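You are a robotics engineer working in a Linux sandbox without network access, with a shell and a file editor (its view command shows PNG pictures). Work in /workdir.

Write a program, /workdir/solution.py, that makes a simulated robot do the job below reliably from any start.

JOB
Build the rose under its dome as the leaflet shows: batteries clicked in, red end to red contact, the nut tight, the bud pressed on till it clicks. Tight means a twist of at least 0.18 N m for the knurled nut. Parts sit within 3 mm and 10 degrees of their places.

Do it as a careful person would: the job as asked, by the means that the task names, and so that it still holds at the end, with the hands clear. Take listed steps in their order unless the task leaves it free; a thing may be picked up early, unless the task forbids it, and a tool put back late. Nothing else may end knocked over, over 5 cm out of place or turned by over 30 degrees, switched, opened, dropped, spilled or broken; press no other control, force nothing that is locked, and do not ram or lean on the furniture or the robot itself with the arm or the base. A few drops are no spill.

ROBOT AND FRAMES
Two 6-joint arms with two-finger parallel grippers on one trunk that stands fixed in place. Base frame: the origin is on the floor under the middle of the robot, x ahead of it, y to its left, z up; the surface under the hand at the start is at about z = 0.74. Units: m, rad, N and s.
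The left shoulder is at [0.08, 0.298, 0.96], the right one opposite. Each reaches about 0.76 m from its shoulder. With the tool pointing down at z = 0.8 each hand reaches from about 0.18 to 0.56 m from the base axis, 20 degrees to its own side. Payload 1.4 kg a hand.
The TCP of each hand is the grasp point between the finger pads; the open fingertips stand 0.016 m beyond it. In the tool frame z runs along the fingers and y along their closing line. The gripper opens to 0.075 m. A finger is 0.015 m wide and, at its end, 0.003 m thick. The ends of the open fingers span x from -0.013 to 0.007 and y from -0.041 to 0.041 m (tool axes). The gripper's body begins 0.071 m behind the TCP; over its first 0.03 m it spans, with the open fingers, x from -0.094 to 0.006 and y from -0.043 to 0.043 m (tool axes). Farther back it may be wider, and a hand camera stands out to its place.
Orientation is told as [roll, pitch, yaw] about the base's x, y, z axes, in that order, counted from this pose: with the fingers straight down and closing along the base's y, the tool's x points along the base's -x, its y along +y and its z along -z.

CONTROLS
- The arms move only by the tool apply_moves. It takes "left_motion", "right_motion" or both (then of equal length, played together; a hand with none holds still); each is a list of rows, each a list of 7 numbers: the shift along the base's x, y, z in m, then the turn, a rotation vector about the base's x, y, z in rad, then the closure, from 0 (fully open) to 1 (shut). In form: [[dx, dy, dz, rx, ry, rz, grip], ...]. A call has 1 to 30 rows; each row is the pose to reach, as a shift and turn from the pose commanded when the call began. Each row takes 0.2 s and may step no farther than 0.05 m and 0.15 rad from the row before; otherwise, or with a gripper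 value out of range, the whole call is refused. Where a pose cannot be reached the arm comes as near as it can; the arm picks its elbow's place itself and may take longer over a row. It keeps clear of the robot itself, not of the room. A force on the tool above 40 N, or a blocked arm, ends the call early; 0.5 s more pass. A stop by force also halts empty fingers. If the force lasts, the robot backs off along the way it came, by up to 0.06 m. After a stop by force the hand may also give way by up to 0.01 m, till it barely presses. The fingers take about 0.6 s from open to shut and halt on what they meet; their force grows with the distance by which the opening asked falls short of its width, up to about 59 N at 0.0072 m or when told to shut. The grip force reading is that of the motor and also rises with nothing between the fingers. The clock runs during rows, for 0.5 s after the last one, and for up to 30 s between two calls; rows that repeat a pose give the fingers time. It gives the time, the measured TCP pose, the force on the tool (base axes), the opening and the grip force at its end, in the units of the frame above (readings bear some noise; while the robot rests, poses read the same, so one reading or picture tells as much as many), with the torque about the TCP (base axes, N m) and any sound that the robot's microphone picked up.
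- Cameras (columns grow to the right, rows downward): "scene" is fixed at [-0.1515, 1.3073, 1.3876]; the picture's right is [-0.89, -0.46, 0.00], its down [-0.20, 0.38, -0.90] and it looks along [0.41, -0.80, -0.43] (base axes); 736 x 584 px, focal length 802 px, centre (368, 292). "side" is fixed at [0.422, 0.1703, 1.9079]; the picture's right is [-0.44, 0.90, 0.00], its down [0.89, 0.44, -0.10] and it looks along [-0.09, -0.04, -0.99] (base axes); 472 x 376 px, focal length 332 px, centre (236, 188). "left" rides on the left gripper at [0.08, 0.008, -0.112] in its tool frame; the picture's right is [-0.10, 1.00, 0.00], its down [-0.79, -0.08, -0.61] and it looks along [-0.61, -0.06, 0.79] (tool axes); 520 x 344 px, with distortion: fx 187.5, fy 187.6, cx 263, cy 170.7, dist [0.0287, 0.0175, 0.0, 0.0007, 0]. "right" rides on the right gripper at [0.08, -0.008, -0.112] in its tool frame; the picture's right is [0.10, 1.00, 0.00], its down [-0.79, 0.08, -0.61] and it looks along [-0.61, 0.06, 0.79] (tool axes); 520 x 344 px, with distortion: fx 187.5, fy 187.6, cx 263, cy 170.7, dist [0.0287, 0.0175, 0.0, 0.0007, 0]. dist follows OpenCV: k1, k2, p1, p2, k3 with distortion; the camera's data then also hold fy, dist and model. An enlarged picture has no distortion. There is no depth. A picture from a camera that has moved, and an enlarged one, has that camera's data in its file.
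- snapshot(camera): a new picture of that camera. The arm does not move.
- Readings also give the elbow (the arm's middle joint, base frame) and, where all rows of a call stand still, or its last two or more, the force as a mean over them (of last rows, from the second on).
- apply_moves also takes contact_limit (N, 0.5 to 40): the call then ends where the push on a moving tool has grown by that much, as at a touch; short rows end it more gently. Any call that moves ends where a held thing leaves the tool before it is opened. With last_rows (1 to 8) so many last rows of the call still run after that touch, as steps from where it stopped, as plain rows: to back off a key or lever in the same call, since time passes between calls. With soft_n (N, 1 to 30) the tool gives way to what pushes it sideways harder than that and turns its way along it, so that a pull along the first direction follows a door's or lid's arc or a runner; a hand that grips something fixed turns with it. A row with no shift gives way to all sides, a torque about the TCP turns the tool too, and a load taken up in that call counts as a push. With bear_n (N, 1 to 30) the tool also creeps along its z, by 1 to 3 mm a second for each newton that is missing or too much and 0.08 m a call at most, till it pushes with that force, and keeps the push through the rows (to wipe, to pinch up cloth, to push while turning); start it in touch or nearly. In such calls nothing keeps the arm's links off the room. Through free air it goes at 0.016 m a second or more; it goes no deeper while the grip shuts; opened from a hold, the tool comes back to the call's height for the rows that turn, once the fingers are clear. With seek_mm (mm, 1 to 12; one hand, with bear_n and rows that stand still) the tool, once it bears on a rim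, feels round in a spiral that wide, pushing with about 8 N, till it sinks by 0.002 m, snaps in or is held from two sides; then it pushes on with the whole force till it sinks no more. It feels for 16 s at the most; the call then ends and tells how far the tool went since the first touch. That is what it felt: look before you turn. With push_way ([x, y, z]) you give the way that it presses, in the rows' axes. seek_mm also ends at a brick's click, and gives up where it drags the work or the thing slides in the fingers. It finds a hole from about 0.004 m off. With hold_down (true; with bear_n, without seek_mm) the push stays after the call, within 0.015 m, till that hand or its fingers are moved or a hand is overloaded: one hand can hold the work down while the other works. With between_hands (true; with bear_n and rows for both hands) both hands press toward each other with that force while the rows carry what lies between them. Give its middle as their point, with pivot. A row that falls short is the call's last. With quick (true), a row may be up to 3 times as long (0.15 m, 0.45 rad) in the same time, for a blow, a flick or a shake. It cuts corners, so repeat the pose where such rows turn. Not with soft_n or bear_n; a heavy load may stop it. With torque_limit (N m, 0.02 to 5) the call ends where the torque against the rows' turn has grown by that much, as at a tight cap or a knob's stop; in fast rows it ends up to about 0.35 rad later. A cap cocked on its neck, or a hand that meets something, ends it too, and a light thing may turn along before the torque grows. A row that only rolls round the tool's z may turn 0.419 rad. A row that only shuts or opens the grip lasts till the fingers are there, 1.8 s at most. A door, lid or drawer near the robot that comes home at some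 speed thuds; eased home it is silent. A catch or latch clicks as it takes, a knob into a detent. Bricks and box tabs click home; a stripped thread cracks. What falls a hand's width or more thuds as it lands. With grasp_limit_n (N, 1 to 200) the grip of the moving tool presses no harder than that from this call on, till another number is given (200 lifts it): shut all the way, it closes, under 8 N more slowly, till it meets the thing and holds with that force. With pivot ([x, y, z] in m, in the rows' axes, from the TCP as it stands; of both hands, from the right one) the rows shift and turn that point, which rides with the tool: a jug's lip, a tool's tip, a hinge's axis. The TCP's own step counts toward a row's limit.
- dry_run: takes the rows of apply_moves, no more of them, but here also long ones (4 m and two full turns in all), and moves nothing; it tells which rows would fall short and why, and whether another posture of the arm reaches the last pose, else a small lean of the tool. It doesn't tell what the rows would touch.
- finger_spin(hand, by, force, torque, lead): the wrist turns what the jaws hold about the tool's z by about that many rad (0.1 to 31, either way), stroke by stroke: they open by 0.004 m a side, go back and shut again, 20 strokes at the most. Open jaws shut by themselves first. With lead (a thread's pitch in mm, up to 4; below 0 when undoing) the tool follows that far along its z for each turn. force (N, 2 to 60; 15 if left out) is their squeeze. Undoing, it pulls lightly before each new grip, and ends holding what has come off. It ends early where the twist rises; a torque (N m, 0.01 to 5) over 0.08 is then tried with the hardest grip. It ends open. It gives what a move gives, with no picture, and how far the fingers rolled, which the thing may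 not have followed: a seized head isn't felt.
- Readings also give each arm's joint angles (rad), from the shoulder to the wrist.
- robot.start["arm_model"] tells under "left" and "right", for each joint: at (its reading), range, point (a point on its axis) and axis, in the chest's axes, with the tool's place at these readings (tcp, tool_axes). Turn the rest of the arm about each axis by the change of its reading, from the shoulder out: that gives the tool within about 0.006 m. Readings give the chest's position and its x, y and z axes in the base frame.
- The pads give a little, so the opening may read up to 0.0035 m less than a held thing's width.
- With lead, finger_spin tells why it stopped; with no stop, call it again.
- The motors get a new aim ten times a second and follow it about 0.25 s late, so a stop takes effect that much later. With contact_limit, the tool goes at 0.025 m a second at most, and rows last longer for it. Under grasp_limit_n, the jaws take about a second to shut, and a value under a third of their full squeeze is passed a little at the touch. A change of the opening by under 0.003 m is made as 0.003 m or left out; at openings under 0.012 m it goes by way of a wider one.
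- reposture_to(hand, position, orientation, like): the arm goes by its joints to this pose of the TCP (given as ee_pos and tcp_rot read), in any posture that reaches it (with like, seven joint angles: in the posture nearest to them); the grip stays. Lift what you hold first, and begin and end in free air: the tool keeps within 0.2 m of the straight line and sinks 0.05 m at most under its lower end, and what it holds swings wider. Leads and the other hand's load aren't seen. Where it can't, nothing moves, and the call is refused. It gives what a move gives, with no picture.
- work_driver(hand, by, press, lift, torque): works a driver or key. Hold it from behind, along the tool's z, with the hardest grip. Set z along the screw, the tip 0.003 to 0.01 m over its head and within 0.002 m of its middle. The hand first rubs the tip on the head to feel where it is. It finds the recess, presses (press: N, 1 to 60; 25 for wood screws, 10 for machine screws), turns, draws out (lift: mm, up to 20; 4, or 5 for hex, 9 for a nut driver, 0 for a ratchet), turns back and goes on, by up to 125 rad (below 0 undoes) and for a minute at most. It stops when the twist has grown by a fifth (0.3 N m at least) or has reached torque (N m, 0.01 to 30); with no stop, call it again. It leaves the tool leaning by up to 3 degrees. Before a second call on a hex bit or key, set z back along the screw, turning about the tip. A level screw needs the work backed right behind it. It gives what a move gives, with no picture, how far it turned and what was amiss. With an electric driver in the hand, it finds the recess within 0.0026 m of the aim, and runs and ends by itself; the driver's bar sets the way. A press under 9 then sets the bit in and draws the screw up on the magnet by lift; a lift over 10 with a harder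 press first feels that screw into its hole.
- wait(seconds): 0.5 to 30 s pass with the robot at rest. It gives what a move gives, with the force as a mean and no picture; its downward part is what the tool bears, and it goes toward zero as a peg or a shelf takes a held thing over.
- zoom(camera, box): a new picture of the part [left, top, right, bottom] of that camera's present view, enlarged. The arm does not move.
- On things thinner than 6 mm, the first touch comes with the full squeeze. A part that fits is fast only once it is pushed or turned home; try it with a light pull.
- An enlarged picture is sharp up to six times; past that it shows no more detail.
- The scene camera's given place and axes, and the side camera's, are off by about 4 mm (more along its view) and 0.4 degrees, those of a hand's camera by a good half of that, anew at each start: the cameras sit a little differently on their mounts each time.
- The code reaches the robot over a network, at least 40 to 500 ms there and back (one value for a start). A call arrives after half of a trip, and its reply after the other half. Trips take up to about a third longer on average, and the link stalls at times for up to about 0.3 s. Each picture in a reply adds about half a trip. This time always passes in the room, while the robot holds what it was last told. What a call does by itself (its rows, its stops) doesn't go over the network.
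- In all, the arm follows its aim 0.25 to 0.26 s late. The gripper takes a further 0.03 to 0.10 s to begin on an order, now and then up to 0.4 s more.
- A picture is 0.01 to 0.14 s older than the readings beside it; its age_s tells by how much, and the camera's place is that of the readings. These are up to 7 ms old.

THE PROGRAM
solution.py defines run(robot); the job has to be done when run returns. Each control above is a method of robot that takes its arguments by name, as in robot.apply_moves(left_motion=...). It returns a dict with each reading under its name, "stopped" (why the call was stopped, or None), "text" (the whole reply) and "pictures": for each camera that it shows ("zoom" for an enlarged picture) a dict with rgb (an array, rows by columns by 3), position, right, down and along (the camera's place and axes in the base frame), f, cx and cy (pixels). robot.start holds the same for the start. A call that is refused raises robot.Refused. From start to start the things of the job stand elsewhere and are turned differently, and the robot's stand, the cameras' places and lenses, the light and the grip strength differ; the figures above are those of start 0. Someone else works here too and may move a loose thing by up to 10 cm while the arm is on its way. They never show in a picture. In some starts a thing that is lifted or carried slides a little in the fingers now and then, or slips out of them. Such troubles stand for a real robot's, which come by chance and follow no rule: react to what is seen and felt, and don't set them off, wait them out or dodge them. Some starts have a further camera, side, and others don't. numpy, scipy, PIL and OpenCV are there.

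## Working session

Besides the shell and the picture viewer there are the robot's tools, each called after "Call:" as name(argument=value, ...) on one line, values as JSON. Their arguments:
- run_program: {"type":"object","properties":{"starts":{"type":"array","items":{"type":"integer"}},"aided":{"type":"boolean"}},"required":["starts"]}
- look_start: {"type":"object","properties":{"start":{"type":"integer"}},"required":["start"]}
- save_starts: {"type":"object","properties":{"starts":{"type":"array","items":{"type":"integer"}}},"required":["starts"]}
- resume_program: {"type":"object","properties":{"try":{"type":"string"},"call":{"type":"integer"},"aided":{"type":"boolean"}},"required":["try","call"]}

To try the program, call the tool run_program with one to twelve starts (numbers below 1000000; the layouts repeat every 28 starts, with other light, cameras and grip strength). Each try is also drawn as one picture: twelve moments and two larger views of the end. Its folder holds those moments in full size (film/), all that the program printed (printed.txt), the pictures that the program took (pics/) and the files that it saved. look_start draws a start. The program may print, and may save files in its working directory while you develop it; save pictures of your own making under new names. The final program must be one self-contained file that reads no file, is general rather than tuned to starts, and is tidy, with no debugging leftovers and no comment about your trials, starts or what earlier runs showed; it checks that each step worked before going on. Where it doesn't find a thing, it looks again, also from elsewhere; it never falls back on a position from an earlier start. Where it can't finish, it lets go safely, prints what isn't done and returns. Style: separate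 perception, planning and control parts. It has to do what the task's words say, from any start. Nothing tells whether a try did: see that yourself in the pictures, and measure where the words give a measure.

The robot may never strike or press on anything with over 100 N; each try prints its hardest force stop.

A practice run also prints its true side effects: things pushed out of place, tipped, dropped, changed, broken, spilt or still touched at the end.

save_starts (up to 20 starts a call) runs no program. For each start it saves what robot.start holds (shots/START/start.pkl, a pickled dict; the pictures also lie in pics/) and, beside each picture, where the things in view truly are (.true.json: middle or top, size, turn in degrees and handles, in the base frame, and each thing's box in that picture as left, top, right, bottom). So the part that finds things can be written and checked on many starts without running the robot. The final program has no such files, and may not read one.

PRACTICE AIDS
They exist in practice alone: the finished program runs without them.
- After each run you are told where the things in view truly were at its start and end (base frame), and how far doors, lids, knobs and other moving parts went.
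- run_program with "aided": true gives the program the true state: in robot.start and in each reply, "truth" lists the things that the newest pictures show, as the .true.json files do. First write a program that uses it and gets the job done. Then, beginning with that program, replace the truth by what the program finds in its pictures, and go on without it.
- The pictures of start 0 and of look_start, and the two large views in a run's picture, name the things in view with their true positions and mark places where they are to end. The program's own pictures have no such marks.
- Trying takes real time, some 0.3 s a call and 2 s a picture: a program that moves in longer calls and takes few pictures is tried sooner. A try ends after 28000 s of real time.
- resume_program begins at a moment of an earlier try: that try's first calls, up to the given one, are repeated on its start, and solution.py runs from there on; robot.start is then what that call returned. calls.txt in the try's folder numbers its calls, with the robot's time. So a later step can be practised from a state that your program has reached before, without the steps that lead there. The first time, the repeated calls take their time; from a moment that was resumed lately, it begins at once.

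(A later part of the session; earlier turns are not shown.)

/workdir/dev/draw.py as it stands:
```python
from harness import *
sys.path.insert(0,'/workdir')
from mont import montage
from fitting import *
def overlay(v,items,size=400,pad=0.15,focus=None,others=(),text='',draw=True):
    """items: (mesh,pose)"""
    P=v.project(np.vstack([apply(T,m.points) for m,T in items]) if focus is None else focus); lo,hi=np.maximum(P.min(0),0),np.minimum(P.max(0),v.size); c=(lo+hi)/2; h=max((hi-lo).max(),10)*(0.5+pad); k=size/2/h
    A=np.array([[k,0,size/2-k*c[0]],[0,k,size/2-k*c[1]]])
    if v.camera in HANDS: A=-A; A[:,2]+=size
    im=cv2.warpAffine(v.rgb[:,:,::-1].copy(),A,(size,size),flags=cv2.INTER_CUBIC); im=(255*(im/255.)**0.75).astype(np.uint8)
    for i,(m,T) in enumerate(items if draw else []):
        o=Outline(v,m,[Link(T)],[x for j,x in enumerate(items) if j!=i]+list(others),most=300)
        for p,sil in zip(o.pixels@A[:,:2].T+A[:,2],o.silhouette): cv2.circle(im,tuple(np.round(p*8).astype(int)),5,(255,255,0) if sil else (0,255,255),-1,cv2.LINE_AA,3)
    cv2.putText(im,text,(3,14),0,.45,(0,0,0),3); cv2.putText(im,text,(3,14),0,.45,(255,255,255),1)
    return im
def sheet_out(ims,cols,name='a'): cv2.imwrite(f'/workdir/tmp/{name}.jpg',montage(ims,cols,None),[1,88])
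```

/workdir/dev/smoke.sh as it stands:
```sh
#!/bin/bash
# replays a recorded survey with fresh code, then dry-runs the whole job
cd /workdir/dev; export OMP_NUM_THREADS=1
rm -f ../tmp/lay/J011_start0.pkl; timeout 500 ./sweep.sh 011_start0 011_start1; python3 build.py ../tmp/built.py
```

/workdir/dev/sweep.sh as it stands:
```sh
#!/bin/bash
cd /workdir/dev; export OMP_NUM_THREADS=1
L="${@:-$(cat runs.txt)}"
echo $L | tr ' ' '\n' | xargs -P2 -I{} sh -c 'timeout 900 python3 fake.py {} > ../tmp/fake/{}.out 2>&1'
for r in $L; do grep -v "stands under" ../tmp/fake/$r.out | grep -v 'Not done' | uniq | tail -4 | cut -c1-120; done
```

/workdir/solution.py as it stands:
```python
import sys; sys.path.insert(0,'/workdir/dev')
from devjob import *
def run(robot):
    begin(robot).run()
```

```bash
cd /workdir; cat src/control.py src/sight.py
```

```text
import re
from contextlib import suppress
import numpy as np
from scipy.spatial.transform import Rotation
from geometry import *
from kinematics import *
from armmodel import *
from robotshape import *

# ----------------------------------------------------------------------------
# Rows for the arms, with their errors and their friction made up for.
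# ----------------------------------------------------------------------------
FRICTION, FRICTION_BY_LOAD = np.array([[3.6, 1.5, 6.0, 4.3, 4.8, 4.5], [0, 1.15, 0, 0, 8.0, 0]]) * 1e-3
SAG, SAG_BY_LOAD = np.array([[-0.4, 0.8, -2.5, 1.8, 0, 0], [0, -0.28, 0, 0, -3.0, 0]]) * 1e-3
ROW_SHIFT, ROW_TURN, ROW_JOINT = 0.044, 0.13, 0.25
MOST_ROWS = 30
MOST_GIVE = 0.1
LEANS = np.array([np.eye(4)] + [turn(axis, angle * DEG) for angle in (0.5, 1, 2, 3, 4.5, 6, 8)
                                for axis in [UP, -UP, *[(np.cos(way), np.sin(way), 0) for way in np.arange(12) * 30 * DEG]]])


def note(*words):  # dev
    pass  # dev


class Trouble(Exception):
    """A step did not go as planned."""


class Stance:
    """How an arm stands at rest: its readings, how far they lag the command, and its opening.

    The scatter is what pictures have shown of its joints' errors beyond the model.
    """

    scatter = np.zeros(6)

    def __init__(self, model, joints, lag, width):
        self.model, self.joints, self.lag, self.width = model, joints, lag, width

    @property
    def true_joints(self):
        return self.joints + self.scatter + self.model.joint_errors(self.joints, self.lag)

    @property
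    def tool(self):
        return self.model.forward(self.true_joints)


class Arm:
    """What is known of one arm and what it was last told."""

    def __init__(self, model, reply):
        self.model, self.hand, self.chain = model, model.hand, model.chain
        self.command, self.command_known = read_tool(reply, self.hand), False
        self.closure, self.weight = 0.0, 0.0
        self.read(reply)

    def read(self, reply):
        self.reading = list(reply[self.hand + "_joint angles"])
        joints = read_joints(reply, self.hand)
        lag = self.chain.solve(self.command) - joints
        self.command_known &= abs(lag).max() < 0.07
        self.stance = Stance(self.model, joints, np.nan_to_num(lag), reply[self.hand + "_width"])

    @property
    def pose(self):
        return self.stance.tool

    @property
    def joints(self):
        return self.stance.true_joints

    @property
    def width(self):
        return self.stance.width

    def opening(self, width):
        """Sets the opening for the rows to come."""
        self.closure = float(np.clip(1 - width / FULL_OPENING, 0, 1))

    def lags(self, joints, push):
        """How far the joints lag while the tool pushes with this force, and how much more as they move."""
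        weight = self.model.weight_torques(joints)
        pushing = self.chain.jacobian(joints)[:3].T @ (push + self.weight * UP)
        return SAG + SAG_BY_LOAD * weight + pushing / JOINT_STIFFNESS, FRICTION + FRICTION_BY_LOAD * abs(weight - pushing)

    def commands(self, path, pushes=None):
        """Poses to command so that the true joints pass these angles in turn, with the tool pushing so."""
        before, poses = self.joints, []
        standing, friction = self.lags(before, np.zeros(3))
        drag = np.clip((self.stance.lag - standing) / friction, -1, 1)
        for joints, push in zip(path, np.broadcast_to(0.0 if pushes is None else pushes, (len(path), 3))):
            drag = np.clip(drag + (joints - before) / 0.002, -1, 1)
            standing, friction = self.lags(joints, push)
            lag = standing + drag * friction
            readings = joints - self.model.joint_errors(joints - self.model.values[self.model.ZERO], lag)
            poses.append(self.chain.forward(readings + lag))
            before = joints
        return poses

    def paced(self, path, speed):
        """The joint angles for each row along a path from where the arm stands; speed 1 is the fastest."""
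        corners = np.vstack([self.joints, path])
        parts = np.ceil(abs(np.diff(corners, axis=0)).max(1) / 0.03 + 1e-9).astype(int)
        dense = np.vstack([np.linspace(a, b, n, endpoint=False) for a, b, n in zip(corners, corners[1:], parts)]
                          + [corners[-1]])
        tools = self.chain.forward(dense)
        steps = np.max([np.linalg.norm(np.diff(tools[:, :3, 3], axis=0), axis=1) / ROW_SHIFT,
                        turn_angles(tools[1:], tools[:-1]) / ROW_TURN,
                        abs(np.diff(dense, axis=0)).max(1) / ROW_JOINT], 0)
        way = np.r_[0, np.cumsum(steps + 1e-9)] / speed
        shares = np.r_[0.5, np.ones(max(0, int(np.ceil(way[-1] - 1.5)))), 0.65, 0.3, 0.1]
        marks = np.cumsum(shares) / shares.sum() * way[-1]
        return np.column_stack([np.interp(marks, way, angles) for angles in dense.T])

    def within_limits(self, poses):
        """These commands, with more put in where a row would be too long."""
        rows = [self.command]
        for goal in poses:
            step = difference(goal, rows[-1])
            parts = int(max(np.linalg.norm(step[:3]) / 0.049, np.linalg.norm(step[3:]) / 0.147)) + 1
            rows += [*between(rows[-1], goal, parts + 1)[1:-1], goal] if parts > 1 else [goal]
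        return rows[1:]

    def eased(self, tool, pivot=FINGERTIP * UP):
        """The pose, leant about a point in its frame by as little as brings it within reach."""
        centre = pose(apply(tool, pivot))
        tools = centre @ LEANS @ inverse(centre) @ tool
        return tools[np.argmax(self.model.slack(self.model.solve(tools)) > 0.01)]

    def line(self, tools):
        """The joint angles on straight lines from where the tool is through these poses."""
        corners = [self.pose, *tools]
        path = self.model.solve(np.vstack([between(a, b, 9)[1:] for a, b in zip(corners, corners[1:])]))
        if self.model.slack(path).min() < -0.01:
            raise Trouble(f"the {self.hand} arm cannot reach there")
        return path


class Rig:
    """The robot's controls; clicked tells whether a click has been heard since it was last cleared."""

    def __init__(self, robot, models):
        self.robot, self.reply = robot, robot.start
        self.arms = {hand: Arm(models[hand], robot.start) for hand in HANDS}
        self.clicked, self.time = False, 0.0

    def call(self, name, **arguments):
        try:
            self.reply = getattr(self.robot, name)(**arguments)
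        except self.robot.Refused as refusal:
            raise Trouble(str(refusal))
        self.time = self.reply.get("t", self.time)
        self.clicked |= bool(re.search("snap|click", str(self.reply.get("heard"))))
        return self.reply

    def read(self, hands):
        for hand in hands:
            self.arms[hand].read(self.reply)

    def stances(self):
        return {hand: arm.stance for hand, arm in self.arms.items()}

    def play(self, poses, opening=None, **options):
        """Commands these poses for each hand, a row each; the fingers go to the opening once the hand is under way."""
        poses = {hand: self.arms[hand].within_limits(goals) for hand, goals in poses.items()}
        count = max(map(len, poses.values()))
        for first in range(0, count, MOST_ROWS):
            motions, ends = {}, {}
            for hand, row_poses in poses.items():
                arm = self.arms[hand]
                rows = motions[hand + "_motion"] = []
                for row in range(first, min(count, first + MOST_ROWS)):
                    ends[hand] = row_poses[min(row, len(row_poses) - 1)]
                    if opening is not None and row == min(4, count // 2):
                        arm.opening(opening)
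                    rows.append([*map(float, difference(ends[hand], arm.command)), arm.closure])
            reply = self.call("apply_moves", **motions, **options)
            stopped = reply["stopped"] or "; ".join(re.findall(".*out of reach.*", reply["text"]))
            if stopped:
                for hand, arm in self.arms.items():
                    arm.command, arm.command_known = read_tool(self.reply, hand), False
                self.read(HANDS)
                raise Trouble(stopped)
            for hand in poses:
                self.arms[hand].command = ends[hand]
            self.read(poses)

    def regain(self, hand):
        """Makes the commanded pose known again; only in free air."""
        arm = self.arms[hand]
        if not arm.command_known:
            angles = Rotation.from_matrix(arm.command[:3, :3] @ TOOL_DOWN).as_euler("xyz")
            before = arm.pose  # dev
            with suppress(Trouble):
                self.call("reposture_to", hand=hand, position=arm.command[:3, 3].tolist(), orientation=angles.tolist(),
                          like=arm.reading)
                arm.command_known = True
            self.read([hand])
            note("regain", hand, difference(arm.pose, before), arm.command_known)  # dev

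    def follow(self, paths, speed=1.0, opening=None):
        """Moves the hands along paths of true joint angles."""
        self.play({hand: self.arms[hand].commands(self.arms[hand].paced(path, speed)) for hand, path in paths.items()}, opening)

    def glide(self, hand, *tools, speed=0.3):
        """Moves the tool in straight lines through these poses."""
        self.follow({hand: self.arms[hand].line(tools)}, speed)

    def trim(self, hand, goal, point, within):
        """Corrects the tool until this point in its frame lies where it would at the goal."""
        arm, aim = self.arms[hand], goal
        for _ in range(3):
            miss = apply(goal, point) - apply(arm.pose, point)
            if np.linalg.norm(miss * (1, 1, 0.5)) < within:
                return
            self.glide(hand, aim)
            aim = shifted(aim, 0.6 * (apply(goal, point) - apply(arm.pose, point)))

    def press(self, hand, goal, force):
        """Goes to a pose, pushes there with this force and eases off; gives the tool's pose at the height of the push."""
        arm = self.arms[hand]
        joints, rows = arm.line([goal])[-1], int(np.linalg.norm(force) / 4) + 2
        ramp = np.r_[np.linspace(0, 1, rows + 1)[1:], 1][:, None] * force
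        self.play({hand: arm.commands(np.r_[np.linspace(arm.joints, joints, rows + 1)[1:], [joints]], ramp)})
        pressed = arm.pose
        self.play({hand: arm.commands([arm.joints] * (rows // 2), np.linspace(force, 0 * force, rows // 2 + 1)[1:])})
        return pressed

    def wipe(self, hand, goal, force):
        """Presses down where the tool is, moves to the goal against the friction, and eases off."""
        arm = self.arms[hand]
        path = arm.paced(arm.line([goal]), 0.2)
        push = force * (0.4 * unit(goal[:3, 3] - arm.pose[:3, 3]) - UP)
        pushes = [*np.linspace(0 * UP, -force * UP, 3), *[push] * len(path), -force * UP, 0 * UP]
        self.play({hand: arm.commands([*[arm.joints] * 3, *path, *path[[-1, -1]]], np.array(pushes))})

    def unload(self, hand):
        """Stops making up for the weight of what the hand has set down."""
        arm = self.arms[hand]
        if arm.weight:
            self.play({hand: arm.commands([arm.joints] * 2, [arm.weight / 2 * -UP, arm.weight * -UP])})
            arm.weight = 0.0

    def open_to(self, hand, width):
        self.play({hand: [self.arms[hand].command]}, width)

    def shut(self, hand, force=200):
        self.arms[hand].closure = 1.0
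        self.play({hand: [self.arms[hand].command]}, grasp_limit_n=force)
import copy
import itertools
import numpy as np
from geometry import *
from kinematics import *
from shapes import *
from robotshape import *
from fitting import *
from spotting import *
from bench import *
from control import *
from cameras import *

# ----------------------------------------------------------------------------
# Close looks: parts, what they go into and the hands, all fitted to the same pictures.
# ----------------------------------------------------------------------------
WIDE = (5 * MM, 2.5 * MM, 1.3 * MM, 0.8 * MM)
CERTAIN, LIKELY, POSSIBLE = 0.68, 0.52, 0.42
STANDING = spread([2 * MM, 2 * MM, 0.3 * MM], [3e-3, 3e-3, 2 * DEG])
ADRIFT = spread([8 * MM, 8 * MM, 0.3 * MM], [3e-3, 3e-3, 2 * DEG])
SLIDES = 12 * MM * np.array([0 * UP, X_AXIS, -X_AXIS, Y_AXIS, -Y_AXIS])
SEATED = spread([0.25 * MM, 0.25 * MM, 0.4 * MM], [1.2 * DEG, 1.2 * DEG, 2.5 * DEG])


def loose(kind, shift=4 * MM, angle=8 * DEG):
    return free_link(kind, np.eye(4), shift, angle).covariance


def built_doubts(thing):
    """The doubts about a built-in part and all that carries it."""
    return {thing: STANDING} if thing.holder is None else {**built_doubts(thing.holder), thing: SEATED}


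def neighbour_doubts(bench, holder, spot):
    """The doubts about what carries a part, and about the other parts that it carries near this spot."""
    return {**built_doubts(holder), **{thing: SEATED for thing in bench.things
                                       if thing.holder is holder and np.linalg.norm(thing.middle - spot) < 0.035}}


def marks_on(thing, below=np.inf):
    """A few points spread over a thing, up to this height over its lowest."""
    points = apply(thing.pose, thing.kind.mesh.scatter(4 * MM)[0])
    points = points[points[:, 2] < points[:, 2].min() + below]
    return points[::len(points) // 30 + 1]


def swung(thing):
    """Poses in the hand to which a part may have swung between the fingertips."""
    tips = pose((FINGERTIP - 4 * MM) * UP)
    return [tips @ at(pitch=angle) @ inverse(tips) @ thing.local for angle in ((4, -4, 9, -9) if thing.kind is DOME else (12, -12))]


def box(centre, radius):
    return centre + radius * np.vstack([np.eye(3), -np.eye(3)])


def hole_spin(view, base):
    """The angle by which the dark, square hole in the base's post shows turned against the base's pose; 0 if it is unclear."""
    across = np.arange(-6, 6.1, 0.25)
    cells = np.ravel(across[:, None] + 1j * across)
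    points = apply(base.pose, np.column_stack([cells.real, cells.imag, np.full(len(cells), POST_TOP)]) * MM)
    light = view.sample(view.project(points)[None])[0].sum(1)
    hole, face = np.median(light[abs(cells) < 2]), np.median(light[abs(abs(cells) - 5.5) < 0.5])
    dark = cells[(light < (hole + face) / 2) & (abs(cells) < 5.8)]
    if hole > 0.75 * face or not 0.75 < len(dark) * 0.25 ** 2 / 6.5 ** 2 < 1.3:
        return 0.0
    corners = (dark - dark.mean()) ** 4
    note("hole %.2f %.2f %.2f" % (hole / face, len(dark) / 16 / 42.25, abs(corners.sum()) / abs(corners).sum()))  # dev
    return np.angle(-corners.sum()) / 4 * (abs(corners.sum()) > 0.25 * abs(corners).sum())


class Look:
    """The outcome of a fit; nothing changes until it is adopted."""

    def __init__(self, fit, links, tools):
        self.fit, self.links, self.tools = fit, links, tools

    def agreement(self, *things):
        shares, counts = np.transpose([self.fit.agreement(self.links[thing]) for thing in things])
        return shares @ counts / max(counts.sum(), 25)

    def misplaced(self, thing):
        """Whether the things that were fitted beside this one should show, but do not."""
        others = [other for other in self.links if other is not thing]
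        return sum(self.fit.agreement(self.links[other])[1] for other in others) > 60 and self.agreement(*others) < 0.35

    def adopt(self):
        for thing, link in self.links.items():
            thing.local = link.pose
        return self

    def correction(self, arm):
        """What turns a pose among the things into the pose that this arm has to be sent to."""
        stance = next(stance for stance in self.tools if stance.model is arm.model)
        return stance.tool @ inverse(self.tools[stance].pose)


class Sight:
    def __init__(self, rig, cameras, bench):
        self.rig, self.cameras, self.bench = rig, cameras, bench

    def eye(self, camera):
        return self.cameras.lens(camera).pose[:3, 3]

    def worth(self, lens, marks, eyes, stances):
        """How much a camera adds to the views of these marks that were had from these other places."""
        middle = marks.mean(0)
        way = lens.pose[:3, 3] - middle
        clear = lens.inside(lens.project(marks), 8) & (way @ lens.pose[:3, 2] < 0)
        if not clear.any():
            return 0.0
        others = [thing.shape for thing in self.bench.things if np.linalg.norm(thing.middle - middle) > 0.03]
        clear &= ~meets(lens, marks, others + robot_shapes(stances), 5 * MM)[0]
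        crossing = min((np.linalg.norm(np.cross(unit(way), unit(eye - middle))) for eye in eyes), default=1)
        return min(1, lens.focal * SHARPEST_ZOOM * MM / np.linalg.norm(way) / 2.5) * clear.mean() * crossing

    def witnesses(self, main, marks):
        """The other cameras with their worth, the best first."""
        worths = {camera: self.worth(self.cameras.lens(camera), marks, [self.eye(main)], self.rig.stances())
                  for camera in self.cameras.lenses if camera != main}
        return sorted(worths.items(), key=lambda entry: -entry[1])

    def worth_from(self, hand, joints, marks, eyes):
        """The worth that this hand's camera would have at another posture."""
        model = self.rig.arms[hand].model
        stances = {**self.rig.stances(), hand: Stance(model, joints - model.values[model.ZERO], np.zeros(6), 0.02)}
        lens = copy.copy(self.cameras.lens(hand))
        lens.links = [Link(model.forward(joints) @ model.camera_in_tool)]
        return self.worth(lens, marks, eyes, stances)

    def pictures(self, main, marks, points, more=1):
        """Enlarged pictures that hold these points, from the main camera and those that add most on the marks."""
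        cameras = [main] + [camera for camera, worth in self.witnesses(main, marks)[:more] if worth > 0.12]
        views = [self.cameras.enlarge(camera, points) for camera in cameras]
        return [view for view in views if view]

    def examine(self, views, doubts, reaches=WIDE, guesses=None):
        """Fits these things, each within its doubt of where it is on its holder, or of a guess at that."""
        tools = self.cameras.calibration.place(views)
        links = {thing: Link((guesses or {}).get(thing, thing.local), doubt) for thing, doubt in doubts.items()}

        def chain(holder, view):
            if holder is None:
                return []
            if not isinstance(holder, Thing):
                return [tools[view.stances[holder.hand]]]
            return chain(holder.holder, view) + [links.get(holder) or Link(holder.local)]

        middle = np.mean([thing.middle for thing in doubts], 0)
        sightings = [(view, thing.kind.mesh, chain(thing, view)) for view in views for thing in doubts]
        sightings += [(view, fingers_shape(stance.width), [tools[stance]]) for view in views for stance in view.stances.values()
                      if np.linalg.norm(stance.tool[:3, 3] - middle) < 0.25]
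        scenery = {view: self.bench.scenery(middle, *doubts) + robot_shapes(view.stances, False) for view in views}
        return Look(Fit(sightings, scenery.get).solve(reaches), links, tools)

    def anchor(self, views, doubts):
        """As examine; if the base, with what is built on it, has slid, it is followed."""
        look, base = self.examine(views, doubts), next((thing for thing in doubts if thing.kind is BASE), None)
        built = [thing for thing in doubts if thing is base or thing.holder in doubts]
        if base and look.agreement(*built) < LIKELY:
            for shift in SLIDES:
                wide = self.examine(views, {**doubts, base: ADRIFT}, (12 * MM, 8 * MM, *WIDE), {base: shifted(base.local, shift)})
                note("slid?", shift, "%.2f %.2f" % (look.agreement(*built), wide.agreement(*built)), wide.links[base].pose[:3, 3] - base.local[:3, 3])  # dev
                if wide.agreement(*built) > max(LIKELY, look.agreement(*built) + 0.15):
                    base.local = wide.links[base].pose
                    return self.examine(views, doubts)
        return look

    def locate(self, views, thing, doubts, guesses=()):
        """As anchor; if the thing is not surely where it is expected, these guesses and the poses near it are tried."""

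        def trials():
            yield from guesses
            if thing.kind in (CALYX, LARGE_RING, SMALL_RING):
                yield from (thing.local @ at(yaw=quarter * 90 / thing.kind.symmetry) for quarter in (2, 1, -1))
            holder = thing.pose @ inverse(thing.local)
            for found in itertools.islice(nearby_poses(thing.kind, thing.pose, views, self.bench.scenery(thing.middle, thing)), 5):
                yield inverse(holder) @ found

        best = self.anchor(views, doubts)
        merit = best.agreement(thing) + 0.04
        for guess in trials() if merit < CERTAIN + 0.04 else ():
            look = self.examine(views, {**doubts, thing: loose(thing.kind)}, WIDE, {thing: guess})
            if look.agreement(thing) > merit:
                best, merit = look, look.agreement(thing)
                if merit > CERTAIN + 0.08:
                    break
        return best
```

```bash
cd /workdir/runs; awk '/===== bud/{f=1} f' 041_start117/notes.txt | cut -c1-170; ls 041_start117 041_start117/film | grep -v ck_; for d in 041_start{129,95,103,58,115,60,62,65} 040_start*; do echo -n "$d "; grep "CHECK dome" $d/notes.txt | tail -1 | cut -c1-150; done; sed -n 1,165p ../src/shapes.py | grep -n -i -A8 "^BASE =\|^DOME =\|^COVER ="
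```

```text
[706] ===== bud t=969
[707] PLAN dome right 0.2 30.9 w 23.6 None
[710] before pick dome 0.80 d[-2.3 -1.5 0.8 0deg] ri/sc
[711] at grasp [-1.5 0.2 0.2] elbow 1.27
[712] shut 22.8 57.9
[715] hold dome 0.78 d[-1.7 -0.7 -0.4 0deg] ri/sc
[715] seat 0.1 30.8 0.0
[721] aim dome 0.75 d[-0.1 -0.0 0.2 0deg] base 0.77 d[0.5 2.6 -0.1 1deg] all 0.82 ri/le/sc/si
[722] steer 149.0 [0. 0. 0.] [ 0.2 -3.2 0.3]
[723] steer 110.0 [-0.1 1.9 -0.2] [-0.1 0.5 -0.8]
[724] steer 70.0 [-0.1 1.6 0.4] [-1.2 -0.9 -0.1]
[725] steer 25.0 [0.6 2.2 0.4] [0.7 1.1 2.3]
[729] aim dome 0.77 d[-0.3 -0.1 0.2 0deg] base 0.74 d[0.4 0.5 -0.1 0deg] all 0.65 ri/le/sc/si
[730] steer 15.0 [ 0.2 1.5 -1. ] [0.4 0.2 0.3]
[731] steer 9.5 [-0. 1.3 -1.2] [ 0. 0.4 -1.2]
[732] steer 4.0 [-0.1 1.1 -0.4] [ 0.5 -0.5 -1.2]
[733] steer 2.0 [-0.3 1.4 0.3] [-0. -0.1 0.7]
[737] aim dome 0.75 d[-0.1 0.1 0.2 0deg] base 0.72 d[0.1 -0.1 -0.0 0deg] all 0.72 ri/le/sc/si
[737] hangs [-0.6 -0.6 2.4]
[743] raw [-0.3 -2.3 0.8]
[743] CHECK dome 0.77 d[-0.3 -2.3 0.8 0deg] base 0.74 d[-0.1 -0.4 -0.0 2deg] [-0.3 -2.3 0.8] 0 ri/le/sc
[756] raw [-0.2 -2.3 1.1]
[756] CHECK dome 0.76 d[-0.2 -2.3 1.1 0deg] base 0.75 d[0.4 0.7 -0.2 0deg] [-0.2 -2.3 1.1] 0 le/le/ri/ri/sc/si
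[756] ===== dome t=1044
041_start117:
calls.txt
film
film.png
looks
notes.txt
pics
printed.txt
replies.pkl
solution.py

041_start117/film:
00_0s.png
01_49s.png
02_108s.png
03_170s.png
04_258s.png
05_359s.png
06_505s.png
07_599s.png
08_696s.png
09_802s.png
10_882s.png
11_1044s.png
041_start129 [1015] CHECK dome 0.78 d[0.8 -0.5 1.3 0deg] base 0.78 d[0.4 0.3 0.1 1deg] [ 0.8 -0.5 1.3] 0 ri/sc/le
041_start95 [820] CHECK dome 0.74 d[0.0 -0.1 0.9 0deg] base 0.74 d[-0.0 -0.1 0.0 0deg] [ 0. -0.1 0.9] 0 ri/sc/si
041_start103 [789] CHECK dome 0.76 d[0.9 0.0 0.7 0deg] base 0.72 d[-1.2 -0.7 0.0 2deg] [0.9 0. 0.7] 0 ri/le/sc
041_start58 [707] CHECK dome 0.78 d[-0.1 -0.1 0.4 0deg] base 0.75 d[0.0 0.3 0.0 1deg] [-0.1 -0.1 0.4] 0 ri/sc/le
041_start115 [1353] CHECK dome 0.72 d[0.5 0.0 1.6 0deg] base 0.54 d[0.0 -1.1 -0.0 0deg] [0.5 0. 1.6] 0 ri/sc/le
041_start60 [754] CHECK dome 0.75 d[-0.5 -0.3 0.7 0deg] base 0.77 d[-0.2 0.1 -0.1 0deg] [-0.5 -0.3 0.7] 0 ri/le/sc
041_start62 [884] CHECK dome 0.75 d[-0.3 -0.4 0.4 0deg] base 0.76 d[-0.2 -0.5 -0.1 1deg] [-0.3 -0.4 0.4] 0 ri/sc/le
041_start65 [850] CHECK dome 0.76 d[-0.1 -1.2 0.5 1deg] base 0.68 d[0.5 -0.9 -0.0 1deg] [-0.1 -1.2 0.5] 1 ri/le/sc
040_start101 040_start52 [769] CHECK dome 0.75 d[-1.4 0.5 0.8 0deg] base 0.73 d[-0.0 0.2 -0.1 0deg] [-1.4 0.5 0.8] 0 ri/sc/si
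040_start53 [774] CHECK dome 0.77 d[-1.1 -0.2 0.4 0deg] base 0.78 d[0.2 0.0 0.0 1deg] [-1.1 -0.2 0.4] 0 ri/le/sc
040_start54 [757] CHECK dome 0.79 d[1.2 -0.6 0.7 0deg] base 0.80 d[0.2 0.1 0.1 0deg] [ 1.2 -0.6 0.7] 0 ri/sc/le
040_start55 [740] CHECK dome 0.77 d[0.2 0.9 0.4 0deg] base 0.75 d[-0.3 0.3 0.0 0deg] [0.2 0.9 0.4] 0 ri/sc/le
040_start56 [755] CHECK dome 0.77 d[-0.5 0.4 0.6 0deg] base 0.69 d[-0.1 0.4 0.0 0deg] [-0.5 0.4 0.6] 0 ri/sc/le
040_start67 040_start75 148:BASE = Kind("base", base_shape(), BROWN)
149-BATTERY = Kind("battery", battery_shape(), RED, 0, [(90, 0)], 2)
150:COVER = Kind("cover", Mesh(lathe([(8.6, 0), (56, 0), (56, 4), (17, 4), (15, 14), (8.6, 14)], OLIVE, 40, True)), OLIVE, 0)
151-NUT = Kind("nut", Mesh(lathe([(8.4, 0), (15.5, 0), (15.5, 8.4), (14.5, 9.4), (8.4, 9.4)], BRASS, 32, True)), BRASS, 0)
152-STEM = Kind("stem", stem_shape(), GREEN, 4, [(90, 0)])
153-LEAF = Kind("leaf", leaf_shape(), GREEN, 1, [(21, 0), (23.5, 28), (23.5, -28)], 3)
154-CALYX = Kind("calyx", calyx_shape(), GREEN, 4)
155-PETAL = Kind("petal", petal_shape(), RED, 1, [(65.5, 9), (65.5, -9)], 4)
156-LARGE_RING = Kind("large ring", ring_shape(5, 41.6, 25.5, 46.1, 2.95, 0.26), RED, 5)
157-SMALL_RING = Kind("small ring", ring_shape(3, 36.6, 17.5, 76.8, 1.45, 0.09), RED, 3)
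158-BUD = Kind("bud", Mesh(lathe([(0, 7), (2.6, 7), (2.6, 0.8), (3.4, 0), (6.2, 0), (6.9, 6), (8.5, 14), (8.5, 25.7),
--
160:DOME = Kind("dome", dome_shape(), BRASS, 0)
161-FAR_BOARD = Kind("far board", far_board_shape(), WOOD)
162-NEAR_BOARD = Kind("near board", near_board_shape(), WOOD)
163-CRADLE = Kind("cradle", cradle_shape(), WOOD, 2)
164-TRAY = Kind("tray", tray_shape(), RED, 2)
165-LEAFLET = Kind("leaflet", leaflet_shape(), WHITE)
```

```bash
cd /workdir; dev/smoke.sh 2>&1 | tail; python3 dev/build.py; wc solution.py; head -60 solution.py
```

```text
011_start0 65s robot 543s
011_start1 32s robot 583s
twice: {}
unused: []
undefined: {'cdist'}
lines 4055 longest 132
twice: {}
unused: []
undefined: {'cdist'}
lines 4055 longest 132
  4055  23719 206794 solution.py
"""Builds the rose under its dome as the leaflet shows.

The hand cameras first survey the bench, which calibrates the arms and finds every part. Each part is then picked up,
looked at in the fingers and over its seat, put in, and checked in new pictures; a step that fails is tried again.
"""
import collections
import copy
import itertools
import re
from contextlib import suppress
from functools import cached_property, lru_cache

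import cv2
import numpy as np
from scipy.linalg import block_diag
from scipy.spatial import cKDTree
from scipy.spatial.transform import Rotation
from scipy.special import expit


# ============================================================================
# MODELS: geometry, the robot, the kit and the leaflet
# ============================================================================

# ----------------------------------------------------------------------------
# Geometry: poses are 4x4 matrices, lengths are metres, angles radians.
# ----------------------------------------------------------------------------
MM = 1e-3
DEG = np.pi / 180
X_AXIS, Y_AXIS, UP = np.eye(3)


def unit(v):
    v = np.asarray(v, float)
    return v / np.maximum(np.linalg.norm(v, axis=-1, keepdims=True), 1e-12)


def skew(v):
    return np.array([[0, -v[2], v[1]], [v[2], 0, -v[0]], [-v[1], v[0], 0.0]])


def rotation(vector):
    """Rotation matrix of a rotation vector."""
    angle = np.linalg.norm(vector)
    if angle < 1e-12:
        return np.eye(3)
    k = skew(np.asarray(vector) / angle)
    return np.eye(3) + np.sin(angle) * k + (1 - np.cos(angle)) * k @ k


def rotation_vector(matrix):
    return Rotation.from_matrix(matrix).as_rotvec()


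def pose(position=(0, 0, 0), matrix=None):
    result = np.eye(4)
    result[:3, 3] = position
    if matrix is not None:
        result[:3, :3] = matrix
    return result
```

```bash
cd /workdir; sed -i 's/^from scipy.spatial import cKDTree$/from scipy.spatial import cKDTree\nfrom scipy.spatial.distance import cdist/' dev/build.py; grep -n -B3 -A3 cdist dev/build.py; python3 dev/build.py; python3 -c "import solution"; rm -rf __pycache__
```

```text
21-import numpy as np
22-from scipy.linalg import block_diag
23-from scipy.spatial import cKDTree
24:from scipy.spatial.distance import cdist
25-from scipy.spatial.transform import Rotation
26-from scipy.special import expit
27-'''
twice: {}
unused: []
undefined: set()
lines 4056 longest 132
```

Call:
run_program(starts=[85,119,120,66,68,69])

```text
start 85: the program ran to its end; ended at 1310 s after 815 calls; force stops 0; side effects: none; picture: runs/042_start85/film.png
truly, at the start (base frame, m): dome base middle [0.536, -0.24, 0.767], turned 99.0 degrees; battery cover middle [0.339, -0.417, 0.747], turned 130.0 degrees; rose stem middle [0.505, 0.059, 0.799], turned -91.0 degrees; rose leaf middle [0.559, 0.35, 0.745], turned 17.0 degrees; rose leaf middle [0.507, -0.107, 0.745], turned -84.0 degrees; rose leaf middle [0.334, 0.078, 0.757], turned -168.0 degrees; rose calyx middle [0.3, -0.045, 0.75], turned -114.0 degrees; outer petal middle [0.59, 0.303, 0.76], turned -81.0 degrees; outer petal middle [0.678, 0.138, 0.744], turned 167.0 degrees; outer petal middle [0.453, 0.265, 0.744], turned 11.0 degrees; outer petal middle [0.628, -0.08, 0.744], turned 121.0 degrees; large petal ring middle [0.595, 0.223, 0.776], turned 100.0 degrees; small petal ring middle [0.574, 0.147, 0.773], turned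 111.0 degrees; clear dome middle [0.501, -0.412, 0.831], turned 179.0 degrees; battery middle [0.323, -0.185, 0.747], turned -93.0 degrees; battery middle [0.422, -0.277, 0.747], turned -79.0 degrees
truly, at the end (base frame, m): dome base middle [0.537, -0.24, 0.767], turned 99.0 degrees; battery cover middle [0.537, -0.239, 0.777], turned -11.0 degrees; rose stem middle [0.537, -0.239, 0.826], turned -82.0 degrees; rose leaf middle [0.535, -0.218, 0.833], turned 98.0 degrees; rose leaf middle [0.558, -0.236, 0.805], turned 8.0 degrees; rose leaf middle [0.54, -0.261, 0.819], turned -82.0 degrees; rose calyx middle [0.538, -0.239, 0.845], turned -174.0 degrees; outer petal middle [0.565, -0.235, 0.869], turned 6.0 degrees; outer petal middle [0.51, -0.241, 0.869], turned -174.0 degrees; outer petal middle [0.54, -0.267, 0.869], turned -84.0 degrees; outer petal middle [0.534, -0.211, 0.869], turned 96.0 degrees; large petal ring middle [0.538, -0.239, 0.875], turned 110.0 degrees; small petal ring middle [0.538, -0.239, 0.882], turned 115.0 degrees; clear dome middle [0.537, -0.239, 0.861], turned 150.0 degrees; battery middle [0.508, -0.244, 0.761], turned 99.0 degrees; battery middle [0.565, -0.235, 0.761], turned 99.0 degrees
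back petal: the fingers missed the petal
The rose stands under its dome.

start 119: the program ran to its end; ended at 1292 s after 881 calls; force stops 0; side effects: none; picture: runs/042_start119/film.png
truly, at the start (base frame, m): dome base middle [0.526, 0.089, 0.767], turned 67.0 degrees; battery cover middle [0.387, -0.226, 0.747], turned 40.0 degrees; rose stem middle [0.488, 0.235, 0.799], turned -90.0 degrees; rose leaf middle [0.379, 0.537, 0.745], turned -156.0 degrees; rose leaf middle [0.295, 0.033, 0.745], turned -65.0 degrees; rose leaf middle [0.424, 0.284, 0.75], turned 110.0 degrees; rose calyx middle [0.314, 0.534, 0.75], turned 82.0 degrees; outer petal middle [0.753, 0.432, 0.744], turned 118.0 degrees; outer petal middle [0.57, 0.38, 0.77], turned 0.0 degrees; outer petal middle [0.668, 0.333, 0.744], turned 153.0 degrees; outer petal middle [0.625, 0.301, 0.744], turned -102.0 degrees; large petal ring middle [0.442, 0.445, 0.76], turned 18.0 degrees; small petal ring middle [0.376, 0.166, 0.757], turned 146.0 degrees; clear dome middle [0.629, -0.239, 0.831], turned -10.0 degrees; battery middle [0.384, 0.078, 0.747], turned 64.0 degrees; battery middle [0.556, -0.121, 0.747], turned -89.0 degrees
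truly, at the end (base frame, m): dome base middle [0.525, 0.088, 0.767], turned 66.0 degrees; battery cover middle [0.524, 0.089, 0.777], turned 121.0 degrees; rose leaf middle [0.533, 0.108, 0.833], turned 67.0 degrees; rose leaf middle [0.544, 0.079, 0.805], turned -24.0 degrees; rose leaf middle [0.516, 0.068, 0.819], turned -113.0 degrees; rose calyx middle [0.524, 0.088, 0.845], turned 157.0 degrees; outer petal middle [0.514, 0.062, 0.869], turned -113.0 degrees; outer petal middle [0.536, 0.113, 0.869], turned 67.0 degrees; outer petal middle [0.499, 0.1, 0.869], turned 157.0 degrees; outer petal middle [0.55, 0.077, 0.869], turned -23.0 degrees; large petal ring middle [0.524, 0.088, 0.875], turned 20.0 degrees; small petal ring middle [0.524, 0.088, 0.882], turned 62.0 degrees; clear dome middle [0.629, -0.239, 0.831], turned -10.0 degrees; battery middle [0.551, 0.077, 0.761], turned 67.0 degrees; battery middle [0.498, 0.1, 0.761], turned 66.0 degrees; knurled nut middle [0.525, 0.088, 0.789], turned -134.0 degrees
front battery: it does not click
bud: it is not in its seat
bud: the bud cannot be picked up
bud: the bud cannot be picked up
bud: the bud cannot be picked up
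bud: the bud cannot be picked up
bud: the bud cannot be picked up
bud: the bud cannot be picked up
bud: the bud cannot be picked up
bud: the bud cannot be picked up
bud: the bud cannot be picked up
Not done: bud, dome

start 120: the program ran to its end; ended at 1061 s after 757 calls; force stops 0; side effects: none; picture: runs/042_start120/film.png
truly, at the start (base frame, m): dome base middle [0.475, -0.146, 0.767], turned -87.0 degrees; battery cover middle [0.392, -0.504, 0.747], turned -97.0 degrees; rose stem middle [0.488, -0.017, 0.799], turned -93.0 degrees; rose leaf middle [0.543, 0.296, 0.745], turned 110.0 degrees; rose leaf middle [0.263, 0.037, 0.749], turned -139.0 degrees; rose leaf middle [0.303, -0.143, 0.745], turned 171.0 degrees; rose calyx middle [0.409, 0.051, 0.761], turned -95.0 degrees; outer petal middle [0.447, 0.158, 0.744], turned -93.0 degrees; outer petal middle [0.373, 0.274, 0.744], turned 100.0 degrees; outer petal middle [0.579, -0.229, 0.744], turned 66.0 degrees; outer petal middle [0.603, 0.015, 0.744], turned -87.0 degrees; large petal ring middle [0.668, 0.203, 0.76], turned 8.0 degrees; small petal ring middle [0.661, 0.112, 0.757], turned -118.0 degrees; clear dome middle [0.586, -0.419, 0.831], turned 178.0 degrees; battery middle [0.548, -0.29, 0.747], turned -65.0 degrees; battery middle [0.311, -0.217, 0.747], turned 44.0 degrees
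truly, at the end (base frame, m): dome base middle [0.474, -0.146, 0.767], turned -88.0 degrees; battery cover middle [0.473, -0.146, 0.777], turned -170.0 degrees; rose stem middle [0.475, -0.146, 0.826], turned -88.0 degrees; rose leaf middle [0.473, -0.125, 0.819], turned 93.0 degrees; rose leaf middle [0.476, -0.168, 0.833], turned -87.0 degrees; rose leaf middle [0.453, -0.146, 0.805], turned -180.0 degrees; rose calyx middle [0.475, -0.146, 0.845], turned -87.0 degrees; outer petal middle [0.474, -0.118, 0.869], turned 93.0 degrees; outer petal middle [0.503, -0.145, 0.869], turned 3.0 degrees; outer petal middle [0.476, -0.174, 0.869], turned -87.0 degrees; outer petal middle [0.447, -0.147, 0.869], turned -177.0 degrees; large petal ring middle [0.476, -0.146, 0.875], turned -84.0 degrees; small petal ring middle [0.475, -0.146, 0.882], turned -150.0 degrees; clear dome middle [0.475, -0.146, 0.861], turned -143.0 degrees; battery middle [0.445, -0.147, 0.761], turned -87.0 degrees; battery middle [0.503, -0.145, 0.761], turned -88.0 degrees
dome: something is in the way of the right hand
The rose stands under its dome.

start 66: the program ran to its end; ended at 1031 s after 782 calls; force stops 0; side effects: none; picture: runs/042_start66/film.png
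truly, at the start (base frame, m): dome base middle [0.448, -0.207, 0.767], turned -94.0 degrees; battery cover middle [0.423, -0.562, 0.747], turned 168.0 degrees; rose stem middle [0.509, -0.072, 0.799], turned -90.0 degrees; rose leaf middle [0.387, 0.243, 0.745], turned -80.0 degrees; rose leaf middle [0.439, 0.187, 0.745], turned -73.0 degrees; rose leaf middle [0.326, 0.07, 0.752], turned -179.0 degrees; rose calyx middle [0.431, -0.075, 0.761], turned 163.0 degrees; outer petal middle [0.586, -0.209, 0.744], turned 22.0 degrees; outer petal middle [0.716, 0.114, 0.744], turned 174.0 degrees; outer petal middle [0.505, 0.197, 0.744], turned 41.0 degrees; outer petal middle [0.59, -0.09, 0.76], turned -172.0 degrees; large petal ring middle [0.632, 0.223, 0.76], turned -6.0 degrees; small petal ring middle [0.323, -0.233, 0.757], turned 179.0 degrees; clear dome middle [0.618, -0.524, 0.831], turned 17.0 degrees; battery middle [0.488, -0.342, 0.747], turned 147.0 degrees; battery middle [0.274, -0.225, 0.747], turned -90.0 degrees
truly, at the end (base frame, m): dome base middle [0.447, -0.207, 0.767], turned -94.0 degrees; battery cover middle [0.447, -0.207, 0.777], turned 85.0 degrees; rose stem middle [0.448, -0.207, 0.826], turned -94.0 degrees; rose leaf middle [0.426, -0.205, 0.805], turned 176.0 degrees; rose leaf middle [0.449, -0.185, 0.819], turned 85.0 degrees; rose leaf middle [0.446, -0.228, 0.833], turned -95.0 degrees; rose calyx middle [0.448, -0.206, 0.845], turned -4.0 degrees; outer petal middle [0.476, -0.208, 0.869], turned -4.0 degrees; outer petal middle [0.42, -0.203, 0.869], turned 176.0 degrees; outer petal middle [0.447, -0.234, 0.869], turned -94.0 degrees; outer petal middle [0.45, -0.178, 0.869], turned 86.0 degrees; large petal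 ring middle [0.448, -0.206, 0.875], turned -72.0 degrees; small petal ring middle [0.448, -0.206, 0.882], turned 151.0 degrees; clear dome middle [0.448, -0.208, 0.861], turned 8.0 degrees; battery middle [0.476, -0.209, 0.761], turned -94.0 degrees; battery middle [0.418, -0.205, 0.761], turned -94.0 degrees
right petal: something is in the way of the left hand
The rose stands under its dome.

start 68: the program ran to its end; ended at 1391 s after 967 calls; force stops 0; side effects: none; picture: runs/042_start68/film.png
truly, at the start (base frame, m): dome base middle [0.518, -0.293, 0.767], turned 9.0 degrees; battery cover middle [0.389, -0.632, 0.747], turned 109.0 degrees; rose stem middle [0.488, -0.165, 0.799], turned -90.0 degrees; rose leaf middle [0.351, 0.061, 0.762], turned 155.0 degrees; rose leaf middle [0.35, -0.032, 0.757], turned -137.0 degrees; rose leaf middle [0.307, -0.117, 0.75], turned -5.0 degrees; rose calyx middle [0.36, -0.21, 0.75], turned -149.0 degrees; outer petal middle [0.444, 0.011, 0.751], turned 12.0 degrees; outer petal middle [0.606, 0.042, 0.744], turned 28.0 degrees; outer petal middle [0.635, 0.141, 0.744], turned 149.0 degrees; outer petal middle [0.67, 0.01, 0.744], turned -114.0 degrees; large petal ring middle [0.342, 0.128, 0.76], turned 178.0 degrees; small petal ring middle [0.301, -0.264, 0.757], turned -123.0 degrees; clear dome middle [0.494, -0.469, 0.831], turned 9.0 degrees; battery middle [0.367, -0.329, 0.747], turned -70.0 degrees; battery middle [0.345, -0.409, 0.747], turned 10.0 degrees
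truly, at the end (base frame, m): dome base middle [0.518, -0.294, 0.767], turned 8.0 degrees; battery cover middle [0.517, -0.294, 0.777], turned 161.0 degrees; rose stem middle [0.519, -0.293, 0.826], turned -82.0 degrees; rose leaf middle [0.497, -0.297, 0.819], turned -172.0 degrees; rose leaf middle [0.521, -0.315, 0.805], turned -82.0 degrees; rose leaf middle [0.54, -0.29, 0.833], turned 8.0 degrees; rose calyx middle [0.519, -0.293, 0.845], turned 96.0 degrees; outer petal middle [0.521, -0.321, 0.869], turned -84.0 degrees; outer petal middle [0.491, -0.296, 0.869], turned -174.0 degrees; outer petal middle [0.547, -0.291, 0.869], turned 6.0 degrees; outer petal middle [0.516, -0.265, 0.869], turned 96.0 degrees; large petal ring middle [0.519, -0.293, 0.875], turned -179.0 degrees; small petal ring middle [0.519, -0.293, 0.882], turned 102.0 degrees; clear dome middle [0.518, -0.295, 0.861], turned 23.0 degrees; battery middle [0.514, -0.265, 0.761], turned 8.0 degrees; battery middle [0.522, -0.323, 0.761], turned 9.0 degrees
back petal: stopped in row 3 (left hand): the held thing left the tool; the commanded pose is now the measured one
back petal: the petal is not where it was
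back petal: the fingers missed the petal
bud: stopped in row 5 (right hand): the arm was blocked (hand on the other arm); the commanded pose is now the measured one
bud: the bud is not where it was
The rose stands under its dome.

start 69: the program ran to its end; ended at 1181 s after 872 calls; force stops 0; side effects: none; picture: runs/042_start69/film.png
truly, at the start (base frame, m): dome base middle [0.476, -0.084, 0.767], turned -90.0 degrees; battery cover middle [0.347, -0.423, 0.747], turned 16.0 degrees; rose stem middle [0.488, 0.035, 0.799], turned -90.0 degrees; rose leaf middle [0.338, 0.344, 0.745], turned 71.0 degrees; rose leaf middle [0.341, -0.118, 0.745], turned -32.0 degrees; rose leaf middle [0.269, 0.025, 0.745], turned -96.0 degrees; rose calyx middle [0.28, 0.179, 0.75], turned 37.0 degrees; outer petal middle [0.619, 0.083, 0.744], turned -1.0 degrees; outer petal middle [0.763, 0.192, 0.744], turned 131.0 degrees; outer petal middle [0.598, 0.225, 0.744], turned 71.0 degrees; outer petal middle [0.52, 0.314, 0.744], turned 88.0 degrees; large petal ring middle [0.633, 0.166, 0.76], turned -116.0 degrees; small petal ring middle [0.444, 0.147, 0.757], turned 16.0 degrees; clear dome middle [0.558, -0.465, 0.831], turned 141.0 degrees; battery middle [0.591, -0.312, 0.747], turned -85.0 degrees; battery middle [0.477, -0.217, 0.747], turned -2.0 degrees
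truly, at the end (base frame, m): dome base middle [0.476, -0.085, 0.767], turned -90.0 degrees; battery cover middle [0.476, -0.086, 0.777], turned 136.0 degrees; rose stem middle [0.476, -0.084, 0.826], turned -90.0 degrees; rose leaf middle [0.477, -0.106, 0.833], turned -89.0 degrees; rose leaf middle [0.476, -0.063, 0.819], turned 91.0 degrees; rose leaf middle [0.455, -0.085, 0.805], turned -179.0 degrees; rose calyx middle [0.477, -0.084, 0.845], turned -1.0 degrees; outer petal middle [0.505, -0.083, 0.869], turned -1.0 degrees; outer petal middle [0.449, -0.085, 0.869], turned 179.0 degrees; outer petal middle [0.477, -0.056, 0.869], turned 89.0 degrees; outer petal middle [0.475, -0.112, 0.869], turned -91.0 degrees; large petal ring middle [0.477, -0.084, 0.875], turned -154.0 degrees; small petal ring middle [0.477, -0.084, 0.882], turned 23.0 degrees; clear dome middle [0.476, -0.087, 0.861], turned 151.0 degrees; battery middle [0.447, -0.085, 0.761], turned -90.0 degrees; battery middle [0.505, -0.085, 0.761], turned -90.0 degrees
right petal: something is in the way of the left hand
front petal: the petal is not where it was
The rose stands under its dome.
```

```bash
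cd /workdir/runs/042_start119; tail -75 calls.txt | cut -c1-100 | tr '\n' ';' ; ls pics | sort -n | tail -45 | tr '\n' ' '; cat ../../dev/looks.py
```

```text
807 1148.2 s apply_moves;808 1148.3 s zoom;809 1150.7 s apply_moves;810 1150.7 s zoom;811 1153.8 s apply_moves;812 1153.9 s zoom;813 1154.0 s zoom;814 1158.3 s snapshot;815 1162.7 s apply_moves;816 1162.8 s zoom;817 1168.2 s apply_moves;818 1168.2 s zoom;819 1171.2 s apply_moves;820 1171.2 s zoom;821 1174.3 s apply_moves;822 1179.6 s apply_moves;823 1179.7 s zoom;824 1184.3 s apply_moves;825 1184.4 s zoom;826 1187.0 s apply_moves;827 1187.1 s zoom;828 1190.1 s apply_moves;829 1190.2 s zoom;830 1190.3 s zoom;831 1194.0 s snapshot;832 1198.5 s apply_moves;833 1198.5 s zoom;834 1203.8 s apply_moves;835 1203.9 s zoom;836 1206.7 s apply_moves;837 1206.7 s zoom;838 1209.9 s apply_moves;839 1215.2 s apply_moves;840 1215.3 s zoom;841 1219.8 s apply_moves;842 1219.9 s zoom;843 1222.2 s apply_moves;844 1222.3 s zoom;845 1225.4 s apply_moves;846 1225.5 s zoom;847 1225.6 s zoom;848 1229.3 s snapshot;849 1233.7 s apply_moves;850 1233.8 s zoom;851 1239.1 s apply_moves;852 1239.2 s zoom;853 1241.9 s apply_moves;854 1242.0 s zoom;855 1245.1 s apply_moves;856 1250.3 s apply_moves;857 1250.4 s zoom;858 1254.9 s apply_moves;859 1255.0 s zoom;860 1257.4 s apply_moves;861 1257.5 s zoom;862 1260.6 s apply_moves;863 1260.7 s zoom;864 1260.8 s zoom;865 1264.3 s snapshot;866 1267.1 s apply_moves;867 1267.1 s zoom;868 1270.0 s apply_moves;869 1270.2 s zoom;870 1272.8 s apply_moves;871 1272.9 s zoom;872 1276.0 s apply_moves;873 1281.3 s apply_moves;874 1281.3 s zoom;875 1285.9 s apply_moves;876 1286.0 s zoom;877 1288.3 s apply_moves;878 1288.4 s zoom;879 1291.4 s apply_moves;880 1291.5 s zoom;881 1291.6 s zoom;885_zoom.png 887_zoom.json 887_zoom.png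 889_zoom.json 889_zoom.png 891_zoom.json 891_zoom.png 892_zoom.json 892_zoom.png 893_scene.json 893_scene.png 895_zoom.json 895_zoom.png 897_zoom.json 897_zoom.png 899_zoom.json 899_zoom.png 902_zoom.json 902_zoom.png 904_zoom.json 904_zoom.png 906_zoom.json 906_zoom.png 908_zoom.json 908_zoom.png 909_zoom.json 909_zoom.png 910_scene.json 910_scene.png 912_zoom.json 912_zoom.png 914_zoom.json 914_zoom.png 916_zoom.json 916_zoom.png 919_zoom.json 919_zoom.png 921_zoom.json 921_zoom.png 923_zoom.json 923_zoom.png 925_zoom.json 925_zoom.png 926_zoom.json 926_zoom.png """looks.py RUN first last [cols]"""
from draw import *
r=path_of(sys.argv[1]); a,b=int(sys.argv[2]),int(sys.argv[3]); F=[f for f in sorted(glob.glob(r+'/looks/*.jpg')) if a<=int(os.path.basename(f)[:4])<=b]
print(len(F)); cv2.imwrite('/workdir/tmp/a.jpg',montage(F[:24],int(sys.argv[4]) if len(sys.argv)>4 else 4,None),[1,85])
```

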